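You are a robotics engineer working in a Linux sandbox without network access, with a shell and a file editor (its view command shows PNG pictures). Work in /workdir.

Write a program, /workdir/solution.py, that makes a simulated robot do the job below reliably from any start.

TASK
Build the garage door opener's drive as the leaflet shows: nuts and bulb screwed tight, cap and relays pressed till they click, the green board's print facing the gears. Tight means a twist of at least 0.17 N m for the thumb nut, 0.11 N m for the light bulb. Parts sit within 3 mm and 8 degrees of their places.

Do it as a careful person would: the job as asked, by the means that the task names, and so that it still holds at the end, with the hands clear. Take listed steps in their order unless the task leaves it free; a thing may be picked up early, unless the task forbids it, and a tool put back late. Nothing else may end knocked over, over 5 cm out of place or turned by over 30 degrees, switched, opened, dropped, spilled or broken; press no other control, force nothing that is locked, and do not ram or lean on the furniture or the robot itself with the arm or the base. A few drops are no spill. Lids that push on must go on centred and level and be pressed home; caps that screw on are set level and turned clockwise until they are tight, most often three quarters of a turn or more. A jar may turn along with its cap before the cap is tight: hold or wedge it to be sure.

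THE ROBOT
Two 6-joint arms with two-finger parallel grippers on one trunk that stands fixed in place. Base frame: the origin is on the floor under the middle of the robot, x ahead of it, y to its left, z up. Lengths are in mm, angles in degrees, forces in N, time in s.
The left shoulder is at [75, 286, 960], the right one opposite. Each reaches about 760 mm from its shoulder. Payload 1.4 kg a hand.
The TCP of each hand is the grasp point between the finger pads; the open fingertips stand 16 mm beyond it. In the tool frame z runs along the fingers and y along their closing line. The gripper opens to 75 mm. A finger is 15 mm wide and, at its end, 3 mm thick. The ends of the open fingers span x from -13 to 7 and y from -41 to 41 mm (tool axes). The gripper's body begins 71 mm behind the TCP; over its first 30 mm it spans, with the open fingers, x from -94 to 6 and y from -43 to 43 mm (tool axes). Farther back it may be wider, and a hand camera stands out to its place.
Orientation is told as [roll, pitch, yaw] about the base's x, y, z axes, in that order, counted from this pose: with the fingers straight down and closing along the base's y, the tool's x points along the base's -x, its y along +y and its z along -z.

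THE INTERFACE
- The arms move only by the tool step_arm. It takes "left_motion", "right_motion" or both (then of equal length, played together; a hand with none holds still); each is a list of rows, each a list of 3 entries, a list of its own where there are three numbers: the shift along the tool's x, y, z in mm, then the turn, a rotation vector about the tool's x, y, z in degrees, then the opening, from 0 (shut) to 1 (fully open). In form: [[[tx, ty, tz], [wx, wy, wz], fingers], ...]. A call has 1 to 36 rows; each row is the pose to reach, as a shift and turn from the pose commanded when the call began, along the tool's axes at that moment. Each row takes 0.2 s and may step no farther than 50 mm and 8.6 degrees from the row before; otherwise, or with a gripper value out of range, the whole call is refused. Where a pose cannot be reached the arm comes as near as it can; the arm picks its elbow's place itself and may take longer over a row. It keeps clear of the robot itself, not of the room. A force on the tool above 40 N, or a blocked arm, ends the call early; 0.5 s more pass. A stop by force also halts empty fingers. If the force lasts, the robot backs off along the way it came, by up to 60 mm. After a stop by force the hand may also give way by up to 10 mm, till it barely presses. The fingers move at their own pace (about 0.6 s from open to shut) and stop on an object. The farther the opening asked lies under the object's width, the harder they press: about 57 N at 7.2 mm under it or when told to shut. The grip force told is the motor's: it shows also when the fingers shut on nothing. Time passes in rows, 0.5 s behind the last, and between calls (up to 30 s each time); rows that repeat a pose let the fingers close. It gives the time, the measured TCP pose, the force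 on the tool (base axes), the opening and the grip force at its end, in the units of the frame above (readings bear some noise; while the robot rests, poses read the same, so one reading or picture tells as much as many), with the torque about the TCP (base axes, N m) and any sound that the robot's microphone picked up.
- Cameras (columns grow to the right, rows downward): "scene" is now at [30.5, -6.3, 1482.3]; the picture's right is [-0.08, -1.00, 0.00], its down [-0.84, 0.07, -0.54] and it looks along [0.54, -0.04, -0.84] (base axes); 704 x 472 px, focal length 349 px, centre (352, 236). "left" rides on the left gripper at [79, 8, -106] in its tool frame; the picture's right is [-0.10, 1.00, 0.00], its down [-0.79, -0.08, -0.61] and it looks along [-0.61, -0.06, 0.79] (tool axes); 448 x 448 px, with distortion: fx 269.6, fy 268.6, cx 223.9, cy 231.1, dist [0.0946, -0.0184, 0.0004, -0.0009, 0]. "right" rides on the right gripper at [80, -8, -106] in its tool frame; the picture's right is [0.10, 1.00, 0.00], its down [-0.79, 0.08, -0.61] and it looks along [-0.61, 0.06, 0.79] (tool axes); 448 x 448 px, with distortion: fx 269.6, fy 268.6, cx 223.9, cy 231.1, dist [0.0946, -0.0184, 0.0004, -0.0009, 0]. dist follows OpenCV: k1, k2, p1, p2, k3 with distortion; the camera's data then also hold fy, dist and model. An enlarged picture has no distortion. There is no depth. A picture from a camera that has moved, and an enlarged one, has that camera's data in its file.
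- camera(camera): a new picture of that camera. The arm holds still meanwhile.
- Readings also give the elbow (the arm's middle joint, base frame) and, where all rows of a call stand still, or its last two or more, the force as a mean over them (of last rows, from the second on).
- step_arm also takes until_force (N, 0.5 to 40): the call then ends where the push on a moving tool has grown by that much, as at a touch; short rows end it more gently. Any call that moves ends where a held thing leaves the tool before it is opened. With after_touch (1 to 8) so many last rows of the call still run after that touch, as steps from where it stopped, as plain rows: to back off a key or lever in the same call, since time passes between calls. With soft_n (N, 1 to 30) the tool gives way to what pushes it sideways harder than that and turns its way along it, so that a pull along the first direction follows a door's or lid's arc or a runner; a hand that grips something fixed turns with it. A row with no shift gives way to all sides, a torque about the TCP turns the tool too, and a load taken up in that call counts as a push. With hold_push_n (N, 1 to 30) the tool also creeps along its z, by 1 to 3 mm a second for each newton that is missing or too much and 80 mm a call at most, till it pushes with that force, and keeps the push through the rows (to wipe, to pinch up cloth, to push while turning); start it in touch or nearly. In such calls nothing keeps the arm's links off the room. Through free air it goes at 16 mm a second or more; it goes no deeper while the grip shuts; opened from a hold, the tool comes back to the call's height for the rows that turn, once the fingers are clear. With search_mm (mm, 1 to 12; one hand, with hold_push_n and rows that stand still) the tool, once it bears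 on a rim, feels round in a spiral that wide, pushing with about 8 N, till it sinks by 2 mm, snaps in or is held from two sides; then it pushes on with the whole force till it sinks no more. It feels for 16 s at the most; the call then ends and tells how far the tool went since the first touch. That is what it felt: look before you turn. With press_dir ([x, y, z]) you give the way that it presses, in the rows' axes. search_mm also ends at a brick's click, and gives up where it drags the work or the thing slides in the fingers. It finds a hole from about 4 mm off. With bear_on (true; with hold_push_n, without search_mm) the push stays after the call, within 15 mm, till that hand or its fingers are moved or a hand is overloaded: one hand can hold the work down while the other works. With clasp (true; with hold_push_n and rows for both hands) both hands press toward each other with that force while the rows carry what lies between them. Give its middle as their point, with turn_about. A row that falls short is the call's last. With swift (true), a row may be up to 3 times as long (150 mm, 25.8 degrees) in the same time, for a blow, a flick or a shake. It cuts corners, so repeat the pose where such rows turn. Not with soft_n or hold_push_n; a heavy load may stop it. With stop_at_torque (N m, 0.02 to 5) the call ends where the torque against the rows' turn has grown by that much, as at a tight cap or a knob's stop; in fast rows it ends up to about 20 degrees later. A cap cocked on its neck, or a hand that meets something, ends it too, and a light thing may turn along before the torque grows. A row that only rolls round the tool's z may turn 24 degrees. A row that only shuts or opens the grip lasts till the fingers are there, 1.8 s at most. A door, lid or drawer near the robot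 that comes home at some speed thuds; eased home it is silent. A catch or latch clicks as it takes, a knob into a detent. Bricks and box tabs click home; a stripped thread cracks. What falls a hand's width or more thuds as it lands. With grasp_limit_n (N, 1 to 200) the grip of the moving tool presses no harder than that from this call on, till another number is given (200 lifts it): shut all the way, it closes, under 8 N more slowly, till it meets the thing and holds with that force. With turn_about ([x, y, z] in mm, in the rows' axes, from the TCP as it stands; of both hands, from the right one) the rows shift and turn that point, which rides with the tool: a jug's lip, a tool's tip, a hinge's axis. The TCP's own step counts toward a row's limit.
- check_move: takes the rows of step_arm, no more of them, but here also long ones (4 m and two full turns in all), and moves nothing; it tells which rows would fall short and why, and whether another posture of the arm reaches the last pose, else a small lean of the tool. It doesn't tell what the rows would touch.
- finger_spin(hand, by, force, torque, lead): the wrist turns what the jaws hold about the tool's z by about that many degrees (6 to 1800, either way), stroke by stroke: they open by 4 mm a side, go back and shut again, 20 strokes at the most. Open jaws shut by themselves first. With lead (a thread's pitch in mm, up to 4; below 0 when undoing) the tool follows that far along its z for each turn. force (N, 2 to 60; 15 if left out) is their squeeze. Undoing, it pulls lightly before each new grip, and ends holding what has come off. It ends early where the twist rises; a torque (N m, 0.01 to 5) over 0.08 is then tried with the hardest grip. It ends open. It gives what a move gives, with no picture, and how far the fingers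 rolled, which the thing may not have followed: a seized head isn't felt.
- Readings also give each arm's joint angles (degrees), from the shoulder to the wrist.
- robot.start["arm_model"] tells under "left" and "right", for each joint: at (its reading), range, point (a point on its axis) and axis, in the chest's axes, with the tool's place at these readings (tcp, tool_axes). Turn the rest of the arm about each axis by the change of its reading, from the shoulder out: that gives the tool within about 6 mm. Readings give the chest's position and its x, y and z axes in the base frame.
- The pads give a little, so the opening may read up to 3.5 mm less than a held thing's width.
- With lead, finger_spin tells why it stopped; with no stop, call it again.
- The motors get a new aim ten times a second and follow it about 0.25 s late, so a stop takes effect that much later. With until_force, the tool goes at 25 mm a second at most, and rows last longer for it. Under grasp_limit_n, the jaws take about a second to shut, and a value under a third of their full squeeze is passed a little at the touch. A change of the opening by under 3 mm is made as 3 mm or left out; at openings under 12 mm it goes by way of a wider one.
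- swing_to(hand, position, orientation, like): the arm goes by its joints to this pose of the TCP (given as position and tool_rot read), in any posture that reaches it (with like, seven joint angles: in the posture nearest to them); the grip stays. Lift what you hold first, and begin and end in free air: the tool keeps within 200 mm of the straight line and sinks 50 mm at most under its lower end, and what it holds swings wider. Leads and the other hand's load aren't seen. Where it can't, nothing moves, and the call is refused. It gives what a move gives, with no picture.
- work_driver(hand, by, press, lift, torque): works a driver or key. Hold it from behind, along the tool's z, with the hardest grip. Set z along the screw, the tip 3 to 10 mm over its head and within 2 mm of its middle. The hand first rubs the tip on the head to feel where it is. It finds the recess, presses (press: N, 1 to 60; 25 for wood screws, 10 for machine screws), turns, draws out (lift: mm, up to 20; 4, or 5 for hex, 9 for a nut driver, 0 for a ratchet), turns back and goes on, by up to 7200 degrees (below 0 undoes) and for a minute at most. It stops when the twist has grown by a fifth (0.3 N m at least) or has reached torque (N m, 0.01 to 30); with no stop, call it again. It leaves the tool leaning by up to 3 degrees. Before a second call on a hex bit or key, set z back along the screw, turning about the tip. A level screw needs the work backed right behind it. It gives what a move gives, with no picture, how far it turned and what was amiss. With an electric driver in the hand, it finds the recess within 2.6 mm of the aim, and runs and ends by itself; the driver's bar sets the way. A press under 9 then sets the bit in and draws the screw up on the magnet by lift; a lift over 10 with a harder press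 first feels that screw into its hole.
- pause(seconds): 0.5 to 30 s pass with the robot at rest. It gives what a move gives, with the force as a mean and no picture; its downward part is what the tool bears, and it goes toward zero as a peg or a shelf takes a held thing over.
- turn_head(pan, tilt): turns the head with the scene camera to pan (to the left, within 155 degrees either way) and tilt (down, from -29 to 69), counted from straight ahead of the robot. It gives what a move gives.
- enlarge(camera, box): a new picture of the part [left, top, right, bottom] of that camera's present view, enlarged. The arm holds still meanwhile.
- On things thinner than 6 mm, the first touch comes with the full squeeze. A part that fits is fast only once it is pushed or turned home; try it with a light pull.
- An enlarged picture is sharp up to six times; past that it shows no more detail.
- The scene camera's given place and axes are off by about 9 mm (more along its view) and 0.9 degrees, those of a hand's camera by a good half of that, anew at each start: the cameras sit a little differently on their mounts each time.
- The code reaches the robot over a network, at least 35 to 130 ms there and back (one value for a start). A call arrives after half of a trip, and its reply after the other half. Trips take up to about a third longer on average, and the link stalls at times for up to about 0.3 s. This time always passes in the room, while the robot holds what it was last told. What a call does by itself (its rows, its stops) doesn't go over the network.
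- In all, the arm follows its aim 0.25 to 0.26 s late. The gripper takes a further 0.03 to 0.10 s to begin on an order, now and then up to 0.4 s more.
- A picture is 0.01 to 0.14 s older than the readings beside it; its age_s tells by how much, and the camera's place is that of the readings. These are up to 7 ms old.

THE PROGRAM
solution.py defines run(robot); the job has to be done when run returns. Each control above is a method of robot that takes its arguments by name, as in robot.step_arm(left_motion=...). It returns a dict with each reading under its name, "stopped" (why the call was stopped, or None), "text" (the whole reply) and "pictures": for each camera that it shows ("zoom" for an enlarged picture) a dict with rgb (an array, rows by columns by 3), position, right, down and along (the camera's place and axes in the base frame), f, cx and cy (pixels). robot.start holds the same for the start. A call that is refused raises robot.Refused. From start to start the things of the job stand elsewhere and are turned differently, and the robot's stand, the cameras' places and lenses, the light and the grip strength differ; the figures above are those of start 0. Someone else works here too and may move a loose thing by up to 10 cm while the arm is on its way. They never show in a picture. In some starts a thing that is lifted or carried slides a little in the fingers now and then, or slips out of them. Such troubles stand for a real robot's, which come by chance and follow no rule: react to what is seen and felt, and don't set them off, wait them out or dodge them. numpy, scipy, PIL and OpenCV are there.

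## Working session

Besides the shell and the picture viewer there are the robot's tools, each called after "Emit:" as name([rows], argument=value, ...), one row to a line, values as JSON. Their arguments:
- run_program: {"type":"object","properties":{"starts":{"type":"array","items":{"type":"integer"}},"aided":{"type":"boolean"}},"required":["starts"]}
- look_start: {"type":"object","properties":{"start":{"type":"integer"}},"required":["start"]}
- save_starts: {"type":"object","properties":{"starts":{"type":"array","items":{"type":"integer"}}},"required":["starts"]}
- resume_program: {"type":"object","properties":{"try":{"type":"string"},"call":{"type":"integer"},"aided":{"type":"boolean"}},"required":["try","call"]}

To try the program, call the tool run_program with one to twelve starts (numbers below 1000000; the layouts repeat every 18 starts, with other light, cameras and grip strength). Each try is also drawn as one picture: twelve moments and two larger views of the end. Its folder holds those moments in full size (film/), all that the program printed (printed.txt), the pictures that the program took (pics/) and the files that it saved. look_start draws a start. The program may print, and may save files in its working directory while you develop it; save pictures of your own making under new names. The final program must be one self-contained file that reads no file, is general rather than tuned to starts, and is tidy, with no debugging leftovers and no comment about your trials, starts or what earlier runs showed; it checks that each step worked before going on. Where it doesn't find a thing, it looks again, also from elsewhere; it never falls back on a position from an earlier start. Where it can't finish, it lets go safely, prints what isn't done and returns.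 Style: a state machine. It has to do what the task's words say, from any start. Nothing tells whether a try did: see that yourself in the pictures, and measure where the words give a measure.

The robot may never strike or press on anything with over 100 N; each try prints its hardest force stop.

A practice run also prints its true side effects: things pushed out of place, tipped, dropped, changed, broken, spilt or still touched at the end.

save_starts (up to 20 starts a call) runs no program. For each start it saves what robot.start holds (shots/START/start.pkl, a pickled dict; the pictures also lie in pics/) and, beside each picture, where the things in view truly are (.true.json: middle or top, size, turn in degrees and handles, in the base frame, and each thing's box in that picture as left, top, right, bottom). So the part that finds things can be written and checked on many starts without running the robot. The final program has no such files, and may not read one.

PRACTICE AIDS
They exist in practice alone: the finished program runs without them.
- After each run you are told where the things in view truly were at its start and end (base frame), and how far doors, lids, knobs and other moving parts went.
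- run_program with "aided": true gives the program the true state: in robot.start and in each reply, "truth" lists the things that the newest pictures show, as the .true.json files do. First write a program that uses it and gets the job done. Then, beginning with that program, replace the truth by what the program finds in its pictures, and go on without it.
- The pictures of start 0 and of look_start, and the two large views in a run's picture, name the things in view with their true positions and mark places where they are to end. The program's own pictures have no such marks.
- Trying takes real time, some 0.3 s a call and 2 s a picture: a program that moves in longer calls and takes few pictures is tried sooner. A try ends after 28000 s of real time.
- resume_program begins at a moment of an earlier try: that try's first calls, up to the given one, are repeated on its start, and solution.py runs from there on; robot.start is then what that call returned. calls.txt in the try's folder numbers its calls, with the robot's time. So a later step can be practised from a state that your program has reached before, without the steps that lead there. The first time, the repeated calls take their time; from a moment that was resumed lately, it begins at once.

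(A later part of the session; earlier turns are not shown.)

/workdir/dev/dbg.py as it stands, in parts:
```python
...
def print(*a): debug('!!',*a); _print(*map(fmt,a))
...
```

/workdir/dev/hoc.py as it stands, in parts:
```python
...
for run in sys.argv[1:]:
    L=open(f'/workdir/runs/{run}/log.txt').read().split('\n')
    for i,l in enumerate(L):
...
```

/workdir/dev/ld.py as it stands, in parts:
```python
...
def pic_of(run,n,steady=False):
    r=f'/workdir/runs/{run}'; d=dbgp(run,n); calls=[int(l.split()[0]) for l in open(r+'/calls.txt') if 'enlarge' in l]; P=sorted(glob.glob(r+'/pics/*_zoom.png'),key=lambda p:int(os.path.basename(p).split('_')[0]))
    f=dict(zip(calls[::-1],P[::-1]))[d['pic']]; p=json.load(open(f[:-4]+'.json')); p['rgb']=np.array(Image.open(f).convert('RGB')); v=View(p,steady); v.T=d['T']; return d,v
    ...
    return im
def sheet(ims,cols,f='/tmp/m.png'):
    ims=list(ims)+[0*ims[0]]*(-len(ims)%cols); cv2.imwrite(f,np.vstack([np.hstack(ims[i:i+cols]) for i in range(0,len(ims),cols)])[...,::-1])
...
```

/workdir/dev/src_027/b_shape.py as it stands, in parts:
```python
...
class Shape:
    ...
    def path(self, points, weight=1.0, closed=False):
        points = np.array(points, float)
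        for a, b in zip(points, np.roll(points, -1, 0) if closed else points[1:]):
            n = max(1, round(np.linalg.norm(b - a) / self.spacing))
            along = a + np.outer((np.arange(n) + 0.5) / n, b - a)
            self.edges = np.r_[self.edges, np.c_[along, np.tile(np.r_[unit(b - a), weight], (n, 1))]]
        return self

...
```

Emit:
run_program(starts=[73,74,75,76,80,99,96,100,104,90,88,85])

```text
start 73: the program ran to its end; ended at 2349 s after 1308 calls; force stops 0; side effects: none; picture: runs/027_start73/film.png
truly, at the start (base frame, mm): opener chassis middle [485.0, 141.0, 788.0], turned -86.0 degrees; flanged bushing middle [424.0, 328.0, 760.0], turned -88.0 degrees; flanged bushing middle [349.0, 367.0, 748.0], turned -70.0 degrees; drive shaft middle [587.0, 478.0, 804.0], turned -88.0 degrees; drive gear middle [508.0, 337.0, 766.0], turned -88.0 degrees; limit gear middle [398.0, 518.0, 759.0], turned 0.0 degrees; long spacer middle [589.0, 406.0, 787.0], turned -88.0 degrees; long spacer middle [592.0, 334.0, 787.0], turned -88.0 degrees; bearing plate middle [504.0, 443.0, 763.0], turned -88.0 degrees; chain sprocket middle [376.0, -199.0, 760.0], turned -67.0 degrees; start capacitor middle [543.0, -3.0, 765.0], turned -32.0 degrees; logic board middle [560.0, -155.0, 780.0], turned -90.0 degrees; thumb nut middle [607.0, -273.0, 750.0], turned -169.0 degrees; thumb nut middle [389.0, -122.0, 759.0], turned 94.0 degrees; shaft cap middle [488.0, -196.0, 759.0], turned 71.0 degrees; motor relay middle [441.0, -141.0, 762.0], turned -146.0 degrees
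truly, at the end (base frame, mm): opener chassis middle [485.0, 142.0, 788.0], turned -86.0 degrees; flanged bushing middle [476.0, 185.0, 761.0], turned -173.0 degrees; flanged bushing middle [476.0, 186.0, 818.0], turned 175.0 degrees; drive shaft middle [476.0, 185.0, 801.0], turned -177.0 degrees; drive gear middle [476.0, 185.0, 794.0], turned -115.0 degrees; limit gear middle [429.0, 182.0, 791.0], turned -40.0 degrees; long spacer middle [480.0, 142.0, 782.0], turned -145.0 degrees; long spacer middle [473.0, 230.0, 782.0], turned -100.0 degrees; bearing plate middle [476.0, 186.0, 819.0], turned -86.0 degrees; chain sprocket middle [476.0, 186.0, 835.0], turned -65.0 degrees; start capacitor middle [435.0, 112.0, 782.0], turned -65.0 degrees; logic board middle [551.0, 171.0, 775.0], turned 94.0 degrees; thumb nut middle [480.0, 142.0, 829.0], turned 135.0 degrees; thumb nut middle [473.0, 230.0, 829.0], turned 60.0 degrees; shaft cap middle [476.0, 185.0, 851.0], turned 44.0 degrees; motor relay middle [441.0, 32.0, 771.0], turned -86.0 degrees
board: the fingers did not close on the part
board: the other hand does not see the part
board: the fingers did not close on the part
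board: the part has been put down to be taken anew
board: the part is not where it seemed to be
the drive is built

start 74: the program ran to its end; ended at 1992 s after 1179 calls; force stops 0; side effects: none; picture: runs/027_start74/film.png
truly, at the start (base frame, mm): opener chassis middle [536.0, -65.0, 788.0], turned -92.0 degrees; flanged bushing middle [386.0, 163.0, 748.0], turned 28.0 degrees; flanged bushing middle [501.0, 249.0, 760.0], turned 134.0 degrees; drive shaft middle [634.0, 285.0, 804.0], turned -92.0 degrees; drive gear middle [545.0, 150.0, 766.0], turned -92.0 degrees; limit gear middle [493.0, 351.0, 751.0], turned 43.0 degrees; long spacer middle [631.0, 213.0, 787.0], turned -92.0 degrees; long spacer middle [629.0, 141.0, 787.0], turned -92.0 degrees; bearing plate middle [549.0, 256.0, 763.0], turned -92.0 degrees; chain sprocket middle [479.0, -440.0, 760.0], turned 99.0 degrees; start capacitor middle [673.0, -313.0, 775.0], turned -120.0 degrees; logic board middle [610.0, -355.0, 780.0], turned -90.0 degrees; thumb nut middle [458.0, -231.0, 752.0], turned 2.0 degrees; thumb nut middle [416.0, -309.0, 759.0], turned -26.0 degrees; shaft cap middle [548.0, -202.0, 747.0], turned 180.0 degrees; motor relay middle [543.0, -449.0, 762.0], turned -91.0 degrees
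truly, at the end (base frame, mm): opener chassis middle [536.0, -65.0, 788.0], turned -92.0 degrees; flanged bushing middle [532.0, -19.0, 818.0], turned -120.0 degrees; drive shaft middle [533.0, -19.0, 801.0], turned -140.0 degrees; drive gear middle [533.0, -19.0, 794.0], turned -60.0 degrees; limit gear middle [486.0, -18.0, 791.0], turned 60.0 degrees; long spacer middle [534.0, 24.0, 782.0], turned -139.0 degrees; long spacer middle [530.0, -63.0, 782.0], turned -65.0 degrees; bearing plate middle [532.0, -19.0, 819.0], turned -93.0 degrees; chain sprocket middle [533.0, -19.0, 835.0], turned -171.0 degrees; start capacitor middle [483.0, -89.0, 782.0], turned -138.0 degrees; logic board middle [604.0, -43.0, 775.0], turned -92.0 degrees; thumb nut middle [531.0, -64.0, 829.0], turned -172.0 degrees; thumb nut middle [534.0, 24.0, 829.0], turned -79.0 degrees; shaft cap middle [533.0, -19.0, 851.0], turned -31.0 degrees; motor relay middle [479.0, -169.0, 771.0], turned -90.0 degrees; motor relay middle [481.0, -135.0, 771.0], turned -90.0 degrees
second thumb nut: the part is not where it seemed to be
the drive is built

start 75: the program ran to its end; ended at 2157 s after 1302 calls; force stops 0; side effects: none; picture: runs/027_start75/film.png
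truly, at the start (base frame, mm): opener chassis middle [540.0, -20.0, 788.0], turned -90.0 degrees; flanged bushing middle [434.0, 173.0, 760.0], turned 24.0 degrees; flanged bushing middle [522.0, 401.0, 748.0], turned 74.0 degrees; drive shaft middle [610.0, 328.0, 804.0], turned -86.0 degrees; drive gear middle [536.0, 184.0, 766.0], turned -86.0 degrees; limit gear middle [427.0, 234.0, 763.0], turned -132.0 degrees; long spacer middle [615.0, 256.0, 787.0], turned -86.0 degrees; long spacer middle [620.0, 184.0, 787.0], turned -86.0 degrees; bearing plate middle [528.0, 290.0, 763.0], turned -86.0 degrees; chain sprocket middle [398.0, -407.0, 755.0], turned -135.0 degrees; start capacitor middle [589.0, -212.0, 786.0], turned 153.0 degrees; logic board middle [610.0, -305.0, 780.0], turned -90.0 degrees; thumb nut middle [446.0, -233.0, 759.0], turned -90.0 degrees; thumb nut middle [475.0, -311.0, 759.0], turned 146.0 degrees; shaft cap middle [491.0, -358.0, 759.0], turned -170.0 degrees; motor relay middle [395.0, -275.0, 756.0], turned 165.0 degrees
truly, at the end (base frame, mm): opener chassis middle [540.0, -20.0, 788.0], turned -90.0 degrees; flanged bushing middle [535.0, 25.0, 761.0], turned -19.0 degrees; flanged bushing middle [534.0, 26.0, 818.0], turned 164.0 degrees; drive shaft middle [534.0, 26.0, 801.0], turned -148.0 degrees; drive gear middle [534.0, 25.0, 794.0], turned -24.0 degrees; limit gear middle [488.0, 25.0, 791.0], turned -172.0 degrees; long spacer middle [535.0, 69.0, 782.0], turned -100.0 degrees; long spacer middle [535.0, -19.0, 782.0], turned -57.0 degrees; bearing plate middle [534.0, 25.0, 819.0], turned -90.0 degrees; chain sprocket middle [534.0, 26.0, 835.0], turned -140.0 degrees; start capacitor middle [488.0, -46.0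, 782.0], turned 139.0 degrees; logic board middle [608.0, 5.0, 775.0], turned -90.0 degrees; thumb nut middle [535.0, -19.0, 829.0], turned -150.0 degrees; thumb nut middle [535.0, 69.0, 829.0], turned 104.0 degrees; shaft cap middle [534.0, 26.0, 851.0], turned 172.0 degrees; motor relay middle [488.0, -126.0, 771.0], turned -89.0 degrees
lower bushing: the left arm was stopped: stopped in row 7 (left hand): the held thing left the tool; the commanded pose is now the measured one
first relay: the other hand does not see the part
first relay: the other hand does not see the part
first relay: the other hand does not see the part
first relay: the part has been put down to be taken anew
bulb: the right arm was stopped: stopped in row 7 (right hand): the held thing left the tool; the commanded pose is now the measured one
the drive is built

start 76: the program ran to its end; ended at 2130 s after 1174 calls; force stops 0; side effects: none; picture: runs/027_start76/film.png
truly, at the start (base frame, mm): opener chassis middle [494.0, 92.0, 788.0], turned -99.0 degrees; flanged bushing middle [395.0, 302.0, 760.0], turned 167.0 degrees; flanged bushing middle [391.0, 490.0, 751.0], turned 131.0 degrees; drive shaft middle [586.0, 429.0, 804.0], turned -93.0 degrees; drive gear middle [524.0, 293.0, 766.0], turned 0.0 degrees; limit gear middle [427.0, 389.0, 763.0], turned -59.0 degrees; long spacer middle [583.0, 357.0, 787.0], turned -93.0 degrees; bearing plate middle [501.0, 401.0, 763.0], turned -93.0 degrees; chain sprocket middle [394.0, -327.0, 755.0], turned 112.0 degrees; start capacitor middle [625.0, -189.0, 775.0], turned -121.0 degrees; logic board middle [560.0, -205.0, 780.0], turned -90.0 degrees; thumb nut middle [349.0, -211.0, 750.0], turned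 121.0 degrees; thumb nut middle [422.0, -262.0, 759.0], turned 126.0 degrees; shaft cap middle [530.0, -265.0, 759.0], turned -142.0 degrees; motor relay middle [459.0, -97.0, 762.0], turned 88.0 degrees; motor relay middle [492.0, -195.0, 762.0], turned -131.0 degrees
truly, at the end (base frame, mm): opener chassis middle [494.0, 92.0, 788.0], turned -98.0 degrees; flanged bushing middle [496.0, 138.0, 761.0], turned 66.0 degrees; drive shaft middle [496.0, 138.0, 801.0], turned -176.0 degrees; drive gear middle [496.0, 138.0, 794.0], turned 123.0 degrees; limit gear middle [450.0, 144.0, 791.0], turned 149.0 degrees; long spacer middle [489.0, 94.0, 782.0], turned -163.0 degrees; long spacer middle [502.0, 181.0, 782.0], turned -148.0 degrees; bearing plate middle [495.0, 137.0, 819.0], turned 82.0 degrees; chain sprocket middle [496.0, 138.0, 835.0], turned -105.0 degrees; start capacitor middle [439.0, 74.0, 782.0], turned 171.0 degrees; logic board middle [565.0, 107.0, 775.0], turned -98.0 degrees; thumb nut middle [502.0, 181.0, 829.0], turned 58.0 degrees; thumb nut middle [489.0, 94.0, 829.0], turned 109.0 degrees; shaft cap middle [496.0, 138.0, 851.0], turned -62.0 degrees; motor relay middle [427.0, -5.0, 771.0], turned -96.0 degrees; motor relay middle [432.0, 29.0, 771.0], turned -99.0 degrees
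first thumb nut: the left arm was stopped: stopped in row 6 (left hand): the held thing left the tool; the commanded pose is now the measured one
the drive is built

start 80: the program ran to its end; ended at 1973 s after 1160 calls; force stops 0; side effects: none; picture: runs/027_start80/film.png
truly, at the start (base frame, mm): opener chassis middle [499.0, -76.0, 788.0], turned -94.0 degrees; flanged bushing middle [392.0, 211.0, 751.0], turned -137.0 degrees; flanged bushing middle [464.0, 175.0, 760.0], turned 137.0 degrees; drive shaft middle [614.0, 287.0, 804.0], turned -90.0 degrees; drive gear middle [530.0, 149.0, 766.0], turned -90.0 degrees; limit gear middle [468.0, 344.0, 756.0], turned -30.0 degrees; long spacer middle [614.0, 215.0, 787.0], turned -90.0 degrees; long spacer middle [614.0, 143.0, 787.0], turned -90.0 degrees; bearing plate middle [530.0, 255.0, 763.0], turned -90.0 degrees; chain sprocket middle [450.0, -464.0, 760.0], turned -11.0 degrees; start capacitor middle [712.0, -278.0, 757.0], turned -87.0 degrees; logic board middle [610.0, -355.0, 780.0], turned -90.0 degrees; thumb nut middle [490.0, -290.0, 759.0], turned -97.0 degrees; thumb nut middle [573.0, -303.0, 759.0], turned -19.0 degrees; shaft cap middle [440.0, -400.0, 759.0], turned -95.0 degrees; motor relay middle [578.0, -247.0, 762.0], turned 103.0 degrees
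truly, at the end (base frame, mm): opener chassis middle [499.0, -76.0, 788.0], turned -94.0 degrees; flanged bushing middle [497.0, -30.0, 818.0], turned 42.0 degrees; flanged bushing middle [497.0, -31.0, 761.0], turned 132.0 degrees; drive gear middle [497.0, -31.0, 794.0], turned -24.0 degrees; limit gear middle [450.0, -28.0, 791.0], turned -90.0 degrees; long spacer middle [501.0, 13.0, 782.0], turned -109.0 degrees; long spacer middle [494.0, -75.0, 782.0], turned -79.0 degrees; bearing plate middle [497.0, -30.0, 819.0], turned -94.0 degrees; chain sprocket middle [497.0, -30.0, 835.0], turned 3.0 degrees; start capacitor middle [445.0, -98.0, 782.0], turned -32.0 degrees; logic board middle [568.0, -56.0, 775.0], turned -94.0 degrees; thumb nut middle [500.0, 13.0, 829.0], turned -156.0 degrees; thumb nut middle [494.0, -74.0, 829.0], turned -65.0 degrees; shaft cap middle [497.0, -30.0, 851.0], turned -114.0 degrees; motor relay middle [440.0, -178.0, 771.0], turned -94.0 degrees; motor relay middle [442.0, -144.0, 771.0], turned -93.0 degrees
first relay: the part is no longer where it was
the drive is built

start 99: the program ran to its end; ended at 1841 s after 1014 calls; force stops 0; side effects: none; picture: runs/027_start99/film.png
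truly, at the start (base frame, mm): opener chassis middle [465.0, 167.0, 788.0], turned -4.0 degrees; flanged bushing middle [385.0, 331.0, 760.0], turned -97.0 degrees; flanged bushing middle [414.0, 420.0, 760.0], turned 30.0 degrees; drive shaft middle [570.0, 486.0, 804.0], turned -89.0 degrees; drive gear middle [514.0, 321.0, 766.0], turned 73.0 degrees; limit gear middle [602.0, 554.0, 751.0], turned -8.0 degrees; long spacer middle [573.0, 342.0, 787.0], turned -89.0 degrees; bearing plate middle [486.0, 452.0, 763.0], turned -89.0 degrees; chain sprocket middle [465.0, -274.0, 760.0], turned 47.0 degrees; start capacitor middle [598.0, -95.0, 786.0], turned -133.0 degrees; logic board middle [569.0, -167.0, 780.0], turned -86.0 degrees; thumb nut middle [428.0, -184.0, 759.0], turned -63.0 degrees; thumb nut middle [354.0, -107.0, 750.0], turned -150.0 degrees; shaft cap middle [523.0, -104.0, 759.0], turned -3.0 degrees; motor relay middle [411.0, -103.0, 762.0], turned 9.0 degrees; motor relay middle [526.0, -227.0, 762.0], turned 9.0 degrees
truly, at the end (base frame, mm): opener chassis middle [465.0, 167.0, 788.0], turned -4.0 degrees; flanged bushing middle [420.0, 166.0, 818.0], turned -104.0 degrees; flanged bushing middle [419.0, 166.0, 761.0], turned 10.0 degrees; drive shaft middle [420.0, 166.0, 801.0], turned -94.0 degrees; drive gear middle [420.0, 166.0, 794.0], turned 69.0 degrees; limit gear middle [416.0, 119.0, 791.0], turned -2.0 degrees; long spacer middle [376.0, 170.0, 782.0], turned -19.0 degrees; bearing plate middle [420.0, 166.0, 819.0], turned 176.0 degrees; chain sprocket middle [420.0, 167.0, 835.0], turned 95.0 degrees; start capacitor middle [486.0, 113.0, 782.0], turned -124.0 degrees; logic board middle [444.0, 237.0, 775.0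], turned -4.0 degrees; thumb nut middle [463.0, 162.0, 829.0], turned -58.0 degrees; thumb nut middle [376.0, 169.0, 829.0], turned 173.0 degrees; shaft cap middle [420.0, 166.0, 851.0], turned -38.0 degrees; motor relay middle [566.0, 107.0, 771.0], turned -5.0 degrees; motor relay middle [532.0, 110.0, 771.0], turned 176.0 degrees
the drive is built

start 96: the program ran to its end; ended at 1914 s after 1061 calls; force stops 0; side effects: none; picture: runs/027_start96/film.png
truly, at the start (base frame, mm): opener chassis middle [542.0, -19.0, 788.0], turned -84.0 degrees; flanged bushing middle [438.0, 165.0, 760.0], turned -94.0 degrees; flanged bushing middle [482.0, 326.0, 760.0], turned -48.0 degrees; drive shaft middle [614.0, 337.0, 804.0], turned -90.0 degrees; drive gear middle [530.0, 199.0, 766.0], turned -90.0 degrees; limit gear middle [417.0, 360.0, 763.0], turned 108.0 degrees; long spacer middle [614.0, 265.0, 787.0], turned -90.0 degrees; long spacer middle [614.0, 193.0, 787.0], turned -90.0 degrees; bearing plate middle [530.0, 305.0, 763.0], turned -90.0 degrees; chain sprocket middle [429.0, -401.0, 760.0], turned -168.0 degrees; start capacitor middle [710.0, -260.0, 757.0], turned -85.0 degrees; logic board middle [616.0, -296.0, 780.0], turned -85.0 degrees; thumb nut middle [432.0, -190.0, 750.0], turned 74.0 degrees; thumb nut middle [544.0, -234.0, 759.0], turned 56.0 degrees; shaft cap middle [486.0, -229.0, 759.0], turned -74.0 degrees; motor relay middle [427.0, -253.0, 762.0], turned 148.0 degrees
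truly, at the end (base frame, mm): opener chassis middle [540.0, -19.0, 788.0], turned -84.0 degrees; flanged bushing middle [531.0, 25.0, 761.0], turned -102.0 degrees; flanged bushing middle [531.0, 26.0, 818.0], turned -99.0 degrees; drive shaft middle [531.0, 25.0, 801.0], turned -128.0 degrees; drive gear middle [530.0, 25.0, 794.0], turned -44.0 degrees; limit gear middle [485.0, 21.0, 791.0], turned 93.0 degrees; long spacer middle [535.0, -18.0, 782.0], turned -37.0 degrees; long spacer middle [527.0, 70.0, 782.0], turned -172.0 degrees; bearing plate middle [530.0, 26.0, 819.0], turned 96.0 degrees; chain sprocket middle [429.0, -401.0, 760.0], turned -168.0 degrees; start capacitor middle [710.0, -260.0, 757.0], turned -85.0 degrees; logic board middle [616.0, -296.0, 780.0], turned -85.0 degrees; thumb nut middle [526.0, 69.0, 829.0], turned -2.0 degrees; thumb nut middle [535.0, -18.0, 829.0], turned -147.0 degrees; shaft cap middle [486.0, -229.0, 759.0], turned -74.0 degrees; motor relay middle [427.0, -253.0, 762.0], turned 150.0 degrees
second thumb nut: the part is no longer where it was
second thumb nut: the fingers did not close on the part
second thumb nut: the fingers did not close on the part
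second thumb nut: the fingers did not close on the part
second thumb nut: the fingers did not close on the part
second thumb nut: the part has not screwed home
second thumb nut: the fingers did not close on the part
second thumb nut: the part has not screwed home
second thumb nut: the fingers did not close on the part
second thumb nut: the part has not screwed home
second thumb nut: the part has not screwed home
not done: second thumb nut, sprocket, cap, board, capacitor, first relay, second relay, bulb

start 100: the program ran to its end; ended at 1908 s after 1109 calls; force stops 0; side effects: none; picture: runs/027_start100/film.png
truly, at the start (base frame, mm): opener chassis middle [505.0, 16.0, 788.0], turned -100.0 degrees; flanged bushing middle [370.0, 328.0, 748.0], turned 135.0 degrees; flanged bushing middle [498.0, 440.0, 748.0], turned -91.0 degrees; drive shaft middle [614.0, 387.0, 804.0], turned -90.0 degrees; drive gear middle [530.0, 249.0, 766.0], turned -90.0 degrees; limit gear middle [418.0, 416.0, 763.0], turned 114.0 degrees; long spacer middle [614.0, 315.0, 787.0], turned -90.0 degrees; long spacer middle [614.0, 243.0, 787.0], turned -90.0 degrees; bearing plate middle [530.0, 355.0, 763.0], turned -90.0 degrees; chain sprocket middle [454.0, -362.0, 760.0], turned -91.0 degrees; start capacitor middle [701.0, -207.0, 757.0], turned 90.0 degrees; logic board middle [610.0, -255.0, 780.0], turned -90.0 degrees; thumb nut middle [459.0, -217.0, 759.0], turned -85.0 degrees; thumb nut middle [577.0, -309.0, 759.0], turned -76.0 degrees; shaft cap middle [526.0, -375.0, 752.0], turned 1.0 degrees; motor relay middle [517.0, -191.0, 762.0], turned -113.0 degrees
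truly, at the end (base frame, mm): opener chassis middle [504.0, 16.0, 788.0], turned -100.0 degrees; flanged bushing middle [507.0, 62.0, 818.0], turned -36.0 degrees; flanged bushing middle [507.0, 62.0, 761.0], turned 81.0 degrees; drive shaft middle [507.0, 62.0, 801.0], turned -174.0 degrees; drive gear middle [507.0, 62.0, 794.0], turned -59.0 degrees; limit gear middle [461.0, 69.0, 791.0], turned -3.0 degrees; long spacer middle [500.0, 18.0, 782.0], turned -70.0 degrees; long spacer middle [514.0, 105.0, 782.0], turned -129.0 degrees; bearing plate middle [507.0, 62.0, 819.0], turned -100.0 degrees; chain sprocket middle [507.0, 62.0, 835.0], turned -41.0 degrees; start capacitor middle [449.0, -1.0, 782.0], turned 30.0 degrees; logic board middle [575.0, 30.0, 775.0], turned -100.0 degrees; thumb nut middle [514.0, 105.0, 829.0], turned -117.0 degrees; thumb nut middle [499.0, 18.0, 829.0], turned -27.0 degrees; shaft cap middle [507.0, 62.0, 851.0], turned 129.0 degrees; motor relay middle [441.0, -46.0, 771.0], turned -99.0 degrees
the drive is built

start 104: the program ran to its end; ended at 2078 s after 1271 calls; force stops 0; side effects: drive logic on the floor; picture: runs/027_start104/film.png
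truly, at the start (base frame, mm): opener chassis middle [525.0, 59.0, 788.0], turned -87.0 degrees; flanged bushing middle [414.0, 295.0, 760.0], turned 131.0 degrees; flanged bushing middle [427.0, 410.0, 760.0], turned 168.0 degrees; drive shaft middle [613.0, 436.0, 804.0], turned -92.0 degrees; drive gear middle [502.0, 299.0, 766.0], turned 73.0 degrees; limit gear middle [469.0, 501.0, 751.0], turned 129.0 degrees; long spacer middle [611.0, 364.0, 787.0], turned -92.0 degrees; long spacer middle [609.0, 292.0, 787.0], turned -92.0 degrees; bearing plate middle [529.0, 406.0, 763.0], turned -92.0 degrees; chain sprocket middle [417.0, -262.0, 760.0], turned 93.0 degrees; start capacitor middle [700.0, -214.0, 758.0], turned 88.0 degrees; logic board middle [610.0, -205.0, 780.0], turned -90.0 degrees; thumb nut middle [533.0, -293.0, 759.0], turned -151.0 degrees; thumb nut middle [458.0, -326.0, 750.0], turned 165.0 degrees; shaft cap middle [500.0, -102.0, 759.0], turned 19.0 degrees; motor relay middle [565.0, -187.0, 762.0], turned -97.0 degrees
truly, at the end (base frame, mm): opener chassis middle [524.0, 59.0, 788.0], turned -87.0 degrees; flanged bushing middle [517.0, 104.0, 818.0], turned 104.0 degrees; flanged bushing middle [517.0, 104.0, 761.0], turned 141.0 degrees; drive shaft middle [517.0, 104.0, 801.0], turned -179.0 degrees; drive gear middle [516.0, 104.0, 794.0], turned 92.0 degrees; limit gear middle [470.0, 101.0, 791.0], turned -149.0 degrees; long spacer middle [520.0, 60.0, 782.0], turned -58.0 degrees; long spacer middle [514.0, 148.0, 782.0], turned -128.0 degrees; bearing plate middle [516.0, 104.0, 819.0], turned 93.0 degrees; chain sprocket middle [517.0, 104.0, 835.0], turned 86.0 degrees; start capacitor middle [700.0, -214.0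, 758.0], turned 88.0 degrees; logic board middle [373.0, 703.0, 4.0], turned -105.0 degrees; thumb nut middle [519.0, 60.0, 829.0], turned -164.0 degrees; thumb nut middle [515.0, 148.0, 829.0], turned -90.0 degrees; shaft cap middle [517.0, 104.0, 851.0], turned -37.0 degrees; motor relay middle [565.0, -187.0, 762.0], turned -39.0 degrees
limit gear: the part is no longer where it was
board: the fingers did not close on the part
board: the part has left the fingers
board: the part is not where it seemed to be
board: the part is not where it seemed to be
board: the part is not to be seen
board: the fingers did not close on the part
board: the part is not where it seemed to be
board: the part is not to be seen
board: the part is not to be seen
board: the part is not to be seen
board: the part is not to be seen
not done: board, capacitor, first relay, second relay, bulb

start 90: the program ran to its end; ended at 2108 s after 1298 calls; force stops 0; side effects: none; picture: runs/027_start90/film.png
truly, at the start (base frame, mm): opener chassis middle [517.0, -11.0, 788.0], turned -117.0 degrees; flanged bushing middle [370.0, 202.0, 760.0], turned 38.0 degrees; flanged bushing middle [385.0, 343.0, 760.0], turned 45.0 degrees; drive shaft middle [564.0, 337.0, 804.0], turned -90.0 degrees; drive gear middle [444.0, 180.0, 766.0], turned 90.0 degrees; limit gear middle [363.0, 400.0, 751.0], turned 9.0 degrees; long spacer middle [564.0, 265.0, 787.0], turned -90.0 degrees; long spacer middle [564.0, 193.0, 787.0], turned -90.0 degrees; bearing plate middle [480.0, 305.0, 763.0], turned -90.0 degrees; chain sprocket middle [351.0, -423.0, 755.0], turned -4.0 degrees; start capacitor middle [592.0, -226.0, 786.0], turned -142.0 degrees; logic board middle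 [557.0, -317.0, 780.0], turned -94.0 degrees; thumb nut middle [392.0, -328.0, 759.0], turned 97.0 degrees; thumb nut middle [482.0, -254.0, 759.0], turned 25.0 degrees; shaft cap middle [578.0, -418.0, 759.0], turned 18.0 degrees; motor relay middle [364.0, -280.0, 762.0], turned -168.0 degrees
truly, at the end (base frame, mm): opener chassis middle [517.0, -10.0, 788.0], turned -116.0 degrees; flanged bushing middle [532.0, 33.0, 818.0], turned 48.0 degrees; flanged bushing middle [532.0, 33.0, 761.0], turned 64.0 degrees; drive shaft middle [532.0, 33.0, 801.0], turned -131.0 degrees; drive gear middle [532.0, 32.0, 794.0], turned 96.0 degrees; limit gear middle [490.0, 53.0, 791.0], turned 0.0 degrees; long spacer middle [513.0, -8.0, 782.0], turned -57.0 degrees; long spacer middle [552.0, 71.0, 782.0], turned -87.0 degrees; bearing plate middle [532.0, 32.0, 819.0], turned 63.0 degrees; chain sprocket middle [532.0, 33.0, 835.0], turned 125.0 degrees; start capacitor middle [459.0, -10.0, 782.0], turned -138.0 degrees; logic board middle [589.0, -18.0, 775.0], turned -116.0 degrees; thumb nut middle [513.0, -7.0, 829.0], turned 16.0 degrees; thumb nut middle [552.0, 72.0, 829.0], turned 19.0 degrees; shaft cap middle [532.0, 33.0, 851.0], turned 128.0 degrees; motor relay middle [438.0, -52.0, 771.0], turned -116.0 degrees
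the drive is built

start 88: the program ran to its end; ended at 1944 s after 1172 calls; force stops 0; side effects: none; picture: runs/027_start88/film.png
truly, at the start (base frame, mm): opener chassis middle [503.0, -22.0, 788.0], turned -121.0 degrees; flanged bushing middle [374.0, 195.0, 760.0], turned 5.0 degrees; flanged bushing middle [513.0, 413.0, 748.0], turned -3.0 degrees; drive shaft middle [564.0, 337.0, 804.0], turned -90.0 degrees; drive gear middle [448.0, 191.0, 766.0], turned 97.0 degrees; limit gear middle [418.0, 384.0, 759.0], turned -153.0 degrees; long spacer middle [564.0, 265.0, 787.0], turned -90.0 degrees; long spacer middle [564.0, 193.0, 787.0], turned -90.0 degrees; bearing plate middle [480.0, 305.0, 763.0], turned -90.0 degrees; chain sprocket middle [419.0, -400.0, 760.0], turned 30.0 degrees; start capacitor middle [620.0, -332.0, 775.0], turned -4.0 degrees; logic board middle [560.0, -305.0, 780.0], turned -90.0 degrees; thumb nut middle [401.0, -273.0, 759.0], turned 176.0 degrees; thumb nut middle [414.0, -323.0, 759.0], turned -141.0 degrees; shaft cap middle [519.0, -201.0, 759.0], turned 100.0 degrees; motor relay middle [484.0, -357.0, 762.0], turned -102.0 degrees
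truly, at the end (base frame, mm): opener chassis middle [503.0, -22.0, 788.0], turned -121.0 degrees; flanged bushing middle [520.0, 19.0, 818.0], turned -106.0 degrees; flanged bushing middle [522.0, 19.0, 761.0], turned -36.0 degrees; drive shaft middle [520.0, 19.0, 801.0], turned -154.0 degrees; drive gear middle [520.0, 19.0, 794.0], turned 80.0 degrees; limit gear middle [481.0, 43.0, 791.0], turned 47.0 degrees; long spacer middle [498.0, -18.0, 782.0], turned -44.0 degrees; long spacer middle [544.0, 57.0, 782.0], turned -75.0 degrees; bearing plate middle [521.0, 19.0, 819.0], turned 59.0 degrees; chain sprocket middle [519.0, 19.0, 835.0], turned 63.0 degrees; start capacitor middle [620.0, -332.0, 775.0], turned -4.0 degrees; logic board middle [573.0, -35.0, 775.0], turned -121.0 degrees; thumb nut middle [499.0, -18.0, 829.0], turned 150.0 degrees; thumb nut middle [544.0, 57.0, 829.0], turned -167.0 degrees; shaft cap middle [519.0, 19.0, 851.0], turned 73.0 degrees; motor relay middle [484.0, -357.0, 762.0], turned 68.0 degrees
shaft: the part has been put down to be taken anew
board: the part does not sit in its place
board: the left arm cannot reach that far
board: the left arm cannot reach that far
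board: the left arm cannot reach that far
board: the part is not where it seemed to be
board: the left arm cannot reach that far
board: the part is no longer where it was
board: the fingers did not close on the part
board: the part is no longer where it was
board: the fingers did not close on the part
board: the part does not sit in its place
not done: board, capacitor, first relay, second relay, bulb

start 85: the program ran to its end; ended at 2110 s after 1170 calls; force stops 0; side effects: none; picture: runs/027_start85/film.png
truly, at the start (base frame, mm): opener chassis middle [514.0, 71.0, 788.0], turned -86.0 degrees; flanged bushing middle [367.0, 268.0, 748.0], turned -167.0 degrees; flanged bushing middle [438.0, 466.0, 760.0], turned 124.0 degrees; drive shaft middle [614.0, 437.0, 804.0], turned -90.0 degrees; drive gear middle [397.0, 389.0, 762.0], turned 17.0 degrees; limit gear middle [577.0, 503.0, 751.0], turned 9.0 degrees; long spacer middle [614.0, 365.0, 787.0], turned -90.0 degrees; long spacer middle [614.0, 293.0, 787.0], turned -90.0 degrees; bearing plate middle [530.0, 405.0, 763.0], turned -90.0 degrees; chain sprocket middle [441.0, -219.0, 760.0], turned 0.0 degrees; start capacitor middle [705.0, -171.0, 757.0], turned -90.0 degrees; logic board middle [610.0, -205.0, 780.0], turned -90.0 degrees; thumb nut middle [461.0, -327.0, 752.0], turned 0.0 degrees; thumb nut middle [401.0, -90.0, 750.0], turned 170.0 degrees; shaft cap middle [520.0, -161.0, 759.0], turned 112.0 degrees; motor relay middle [439.0, -176.0, 762.0], turned -118.0 degrees
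truly, at the end (base frame, mm): opener chassis middle [514.0, 72.0, 788.0], turned -86.0 degrees; flanged bushing middle [507.0, 117.0, 818.0], turned -101.0 degrees; flanged bushing middle [506.0, 117.0, 761.0], turned 39.0 degrees; drive shaft middle [507.0, 117.0, 801.0], turned -175.0 degrees; drive gear middle [507.0, 117.0, 794.0], turned -132.0 degrees; limit gear middle [460.0, 113.0, 791.0], turned -53.0 degrees; long spacer middle [509.0, 72.0, 782.0], turned -71.0 degrees; long spacer middle [503.0, 160.0, 782.0], turned -86.0 degrees; bearing plate middle [506.0, 117.0, 819.0], turned -86.0 degrees; chain sprocket middle [507.0, 117.0, 835.0], turned -32.0 degrees; start capacitor middle [464.0, 42.0, 782.0], turned -6.0 degrees; logic board middle [580.0, 102.0, 775.0], turned -86.0 degrees; thumb nut middle [509.0, 72.0, 829.0], turned 47.0 degrees; thumb nut middle [503.0, 160.0, 829.0], turned -118.0 degrees; shaft cap middle [507.0, 117.0, 851.0], turned 56.0 degrees; motor relay middle [470.0, -38.0, 771.0], turned -86.0 degrees
second relay: the part is no longer where it was
the drive is built
```

```bash
cd /workdir/runs/027_start73; ls; ls pics | wc -l; ls pics | tail -5; sed -n 900,906p calls.txt; cat pics/$(ls pics | grep json | tail -1); echo; cat printed.txt; cat /workdir/dev/dbg.py | sed -n 1,75p
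```

```text
calls.txt
film
film.png
pics
printed.txt
solution.py
738
979_zoom.png
998_zoom.json
998_zoom.png
999_zoom.json
999_zoom.png
900 1649.4 s step_arm
901 1654.3 s step_arm
902 1654.5 s enlarge
903 1656.0 s step_arm
904 1660.8 s step_arm
905 1661.0 s enlarge
906 1662.6 s step_arm
{"position": [31.0, 0.1, 1482.5], "right": [0.0016, -1.0, 0.0], "down": [-0.838, -0.0013, -0.5457], "along": [0.5457, 0.0009, -0.838], "f": 739.9, "cx": 32.9, "cy": 249.7, "age_s": 0.019}
board: the fingers did not close on the part
board: the other hand does not see the part
board: the fingers did not close on the part
board: the part has been put down to be taken anew
board: the part is not where it seemed to be
the drive is built
# debugging hooks (development only)
_log=open('log.txt','a',buffering=1); _n=[0]; _print=print; _job=[None]
def fmt(x):
    if isinstance(x,np.ndarray): return '['+' '.join(f'{a:.1f}' if abs(x).max()>1.001 else f'{a:.2f}' for a in x.ravel())+']'
    return f'{x:.2f}' if isinstance(x,(float,np.floating)) else str(x)
def debug(*a): _log.write('   '+' '.join(map(fmt,a))+'\n')
def print(*a): debug('!!',*a); _print(*map(fmt,a))
T0=time.time(); LIMIT=[1800]
class Late(BaseException): pass
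def debug_state(job,state):
    if time.time()-T0>LIMIT[0]: raise Late()
    _job[0]=job; _log.write(f"{state.name} {job.step.name if job.step else ''} t={max(h.reply['clock'] for h in job.hands):.0f} call={getattr(job.world.robot,'n',0)} cpu={time.process_time():.0f}\n")
    if state.name in('NEXT','INSPECT','CARRY','SCREW'): save_state(job,state)
def overlay(view,shape,X,others=()):
    im=view.rgb.copy(); _,uv,n,w=seen_edges(shape,X,view,others,most=3000)
    for u in uv: cv2.circle(im,tuple(np.rint(u*8).astype(int)),5,(255,0,255),-1,cv2.LINE_AA,3)
    return im
def snap(tag,view,im,data):
    _n[0]+=1; os.makedirs('dbg',exist_ok=True); cv2.putText(im,f'{_n[0]} {tag}',(3,14),0,.5,(0,255,255),1,cv2.LINE_AA)
    cv2.imwrite(f'dbg/{_n[0]:03d}.jpg',im[...,::-1]); pickle.dump(dict(tag=tag,pic=getattr(_job[0].world.robot,'npic',0),T=view.T,**data),open(f'dbg/{_n[0]:03d}.pkl','wb')); return _n[0]
def debug_sight(hand,kind,view,match,X):
    n=snap(f'{kind.name} {match.score:.2f}',view,overlay(view,kind.shape,match.X,hand.in_the_way()),dict(kind=kind.name,X=match.X,X0=X,tool=hand.tool,gap=hand.gap,score=match.score,held=hand.held is not None))
    debug(f'#{n} sight',hand.side[0],match.score,int(match.count),apply(match.X,kind.middle)-apply(X,kind.middle),'turn',round(float(angle(match.X[:3,2],X[:3,2])),1))
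def debug_bearings(hand,view,match,d):
    n=snap(f'chassis {match.score:.2f}',view,overlay(view,CHASSIS,match.X,hand.in_the_way()),dict(X=match.X,q=hand.q,tool=hand.tool,gap=hand.gap))
    debug(f'#{n} bearings',hand.side[0],match.score,int(match.count),d)
def debug_watch(hand,kind,view,match,X,others):
    n=snap(f'watch {match.score:.2f}',view,overlay(view,kind.shape,match.X,others),dict(kind=kind.name,X=match.X,X0=X,tool=hand.tool,gap=hand.gap))
    debug(f'#{n} watch',hand.side[0],match.score,int(match.count),difference(match.X,X))
class Counted:
    def __init__(s,robot,n=0): s.r=robot; s.n=n; s.npic=0; s.start=robot.start; s.Refused=robot.Refused
    def __getattr__(s,k):
        f=getattr(s.r,k)
        def g(**a):
            s.n+=1; r=f(**a)
            if k in('enlarge','camera'): s.npic=s.n
            extra=[l for l in r['text'].splitlines() if not l.startswith(('clock','left','right','chest','head pan'))] if k in('step_arm','swing_to','finger_spin','pause') else []
            extra=[l for l in extra if not l.startswith('stops so far')]
            if extra: debug('TEXT',' / '.join(extra)[:300])
            return r
        return g
class _P(pickle.Pickler):
    def persistent_id(s,o):
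        if isinstance(o,Counted): return 'robot'
        if isinstance(o,Kind): return ('k',KINDS.index(o))
        if isinstance(o,Step): return ('s',STEPS.index(o))
        if isinstance(o,Plan): return 'plan'
        if isinstance(o,Shape):
            for i,k in enumerate(KINDS):
                if k.shape is o: return ('h',i)
            if o is CHASSIS: return 'chassis'
def save_state(job,state):
    os.makedirs('st',exist_ok=True)
    cam=job.world.camera; cam.fields={}; cam.soft=None
    with open(f'st/{job.world.robot.n}.pkl','wb') as f: _P(f).dump(({k:v for k,v in job.__dict__.items() if not callable(v)},state.name))
def load_state(robot,path):
    class U(pickle.Unpickler):
        def persistent_load(s,p):
            if p=='robot': return robot
            if p=='plan': return None
            if p=='chassis': return CHASSIS
            return {'k':lambda i:KINDS[i],'s':lambda i:STEPS[i],'h':lambda i:KINDS[i].shape}[p[0]](p[1])
    d,state=U(open(path,'rb')).load(); job=Job.__new__(Job); job.__dict__.update(d); robot.n=int(os.path.basename(path)[:-4])
    job.__dict__.setdefault('turned',0.0); job.__dict__.setdefault('visits',0); job.__dict__.setdefault('family',0)
    for v in job.world.views: v.wood=job.world.wood
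    for h in job.hands:
        e=h.calibration.errors; h.linkage.__dict__.setdefault('offsets',np.zeros(6))
        if len(e)==15: h.calibration.errors=np.r_[e[:9],0,0,e[9:]]
    if job.step: job.plan=Plan(job.world,job.hands,job.step)
    return job,State[state]
def debug_found(kind,found):
    m=max([f[0] for f in found],default=0)
    if m<.85 or getattr(_job[0],'step',None): debug('found',kind.name,np.array([f[0] for f in found]+[0]),*([max(found,key=lambda f:f[0])[1][:3,3]] if found else []))
def debug_follow(hand,q):
    if abs(hand.q-q).max()>1: debug('lag',hand.side[0],hand.q-q)
```

```bash
cd /workdir/dev; cat > cs.py <<'E'
"contact sheet of a clean run's pictures: python cs.py RUN fromcall tocall [cols size] (hand cameras only unless ALL=1)"
import sys,glob,os,json,cv2,numpy as np
run,a,b=sys.argv[1],int(sys.argv[2]),int(sys.argv[3]); cols,size=(int(x) for x in (sys.argv[4:6] or (10,170)))
r=f'/workdir/runs/{run}'; calls=[int(l.split()[0]) for l in open(r+'/calls.txt') if 'enlarge' in l]
P=sorted(glob.glob(r+'/pics/*_zoom.png'),key=lambda p:int(os.path.basename(p).split('_')[0])); ims=[]
for c,f in list(zip(calls[::-1],P[::-1]))[::-1]:
    if not a<=c<=b: continue
    j=json.load(open(f[:-4]+'.json')); head=j['position'][2]>1400
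    if head and not os.environ.get('ALL'): continue
    im=cv2.resize(cv2.imread(f),(size,size),interpolation=cv2.INTER_AREA)
    cv2.putText(im,f"{c} y{j['position'][1]:.0f} z{j['position'][2]:.0f}",(2,12),0,.42,(0,0,0),3); cv2.putText(im,f"{c} y{j['position'][1]:.0f} z{j['position'][2]:.0f}",(2,12),0,.42,(0,255,255),1); ims.append(im)
ims+=[0*ims[0]]*(-len(ims)%cols); cv2.imwrite(os.environ.get('OUT','/tmp/m.png'),np.vstack([np.hstack(ims[i:i+cols]) for i in range(0,len(ims),cols)])); print(len(ims))
E
OUT=/tmp/m1.png python cs.py 027_start73 790 1110 11 165; OUT=/tmp/m2.png python cs.py 027_start88 880 1172 11 165; OUT=/tmp/m3.png python cs.py 027_start104 800 1130 11 165; OUT=/tmp/m4.png python cs.py 027_start96 520 1061 12 150
```

```text
77
88
121
72
```

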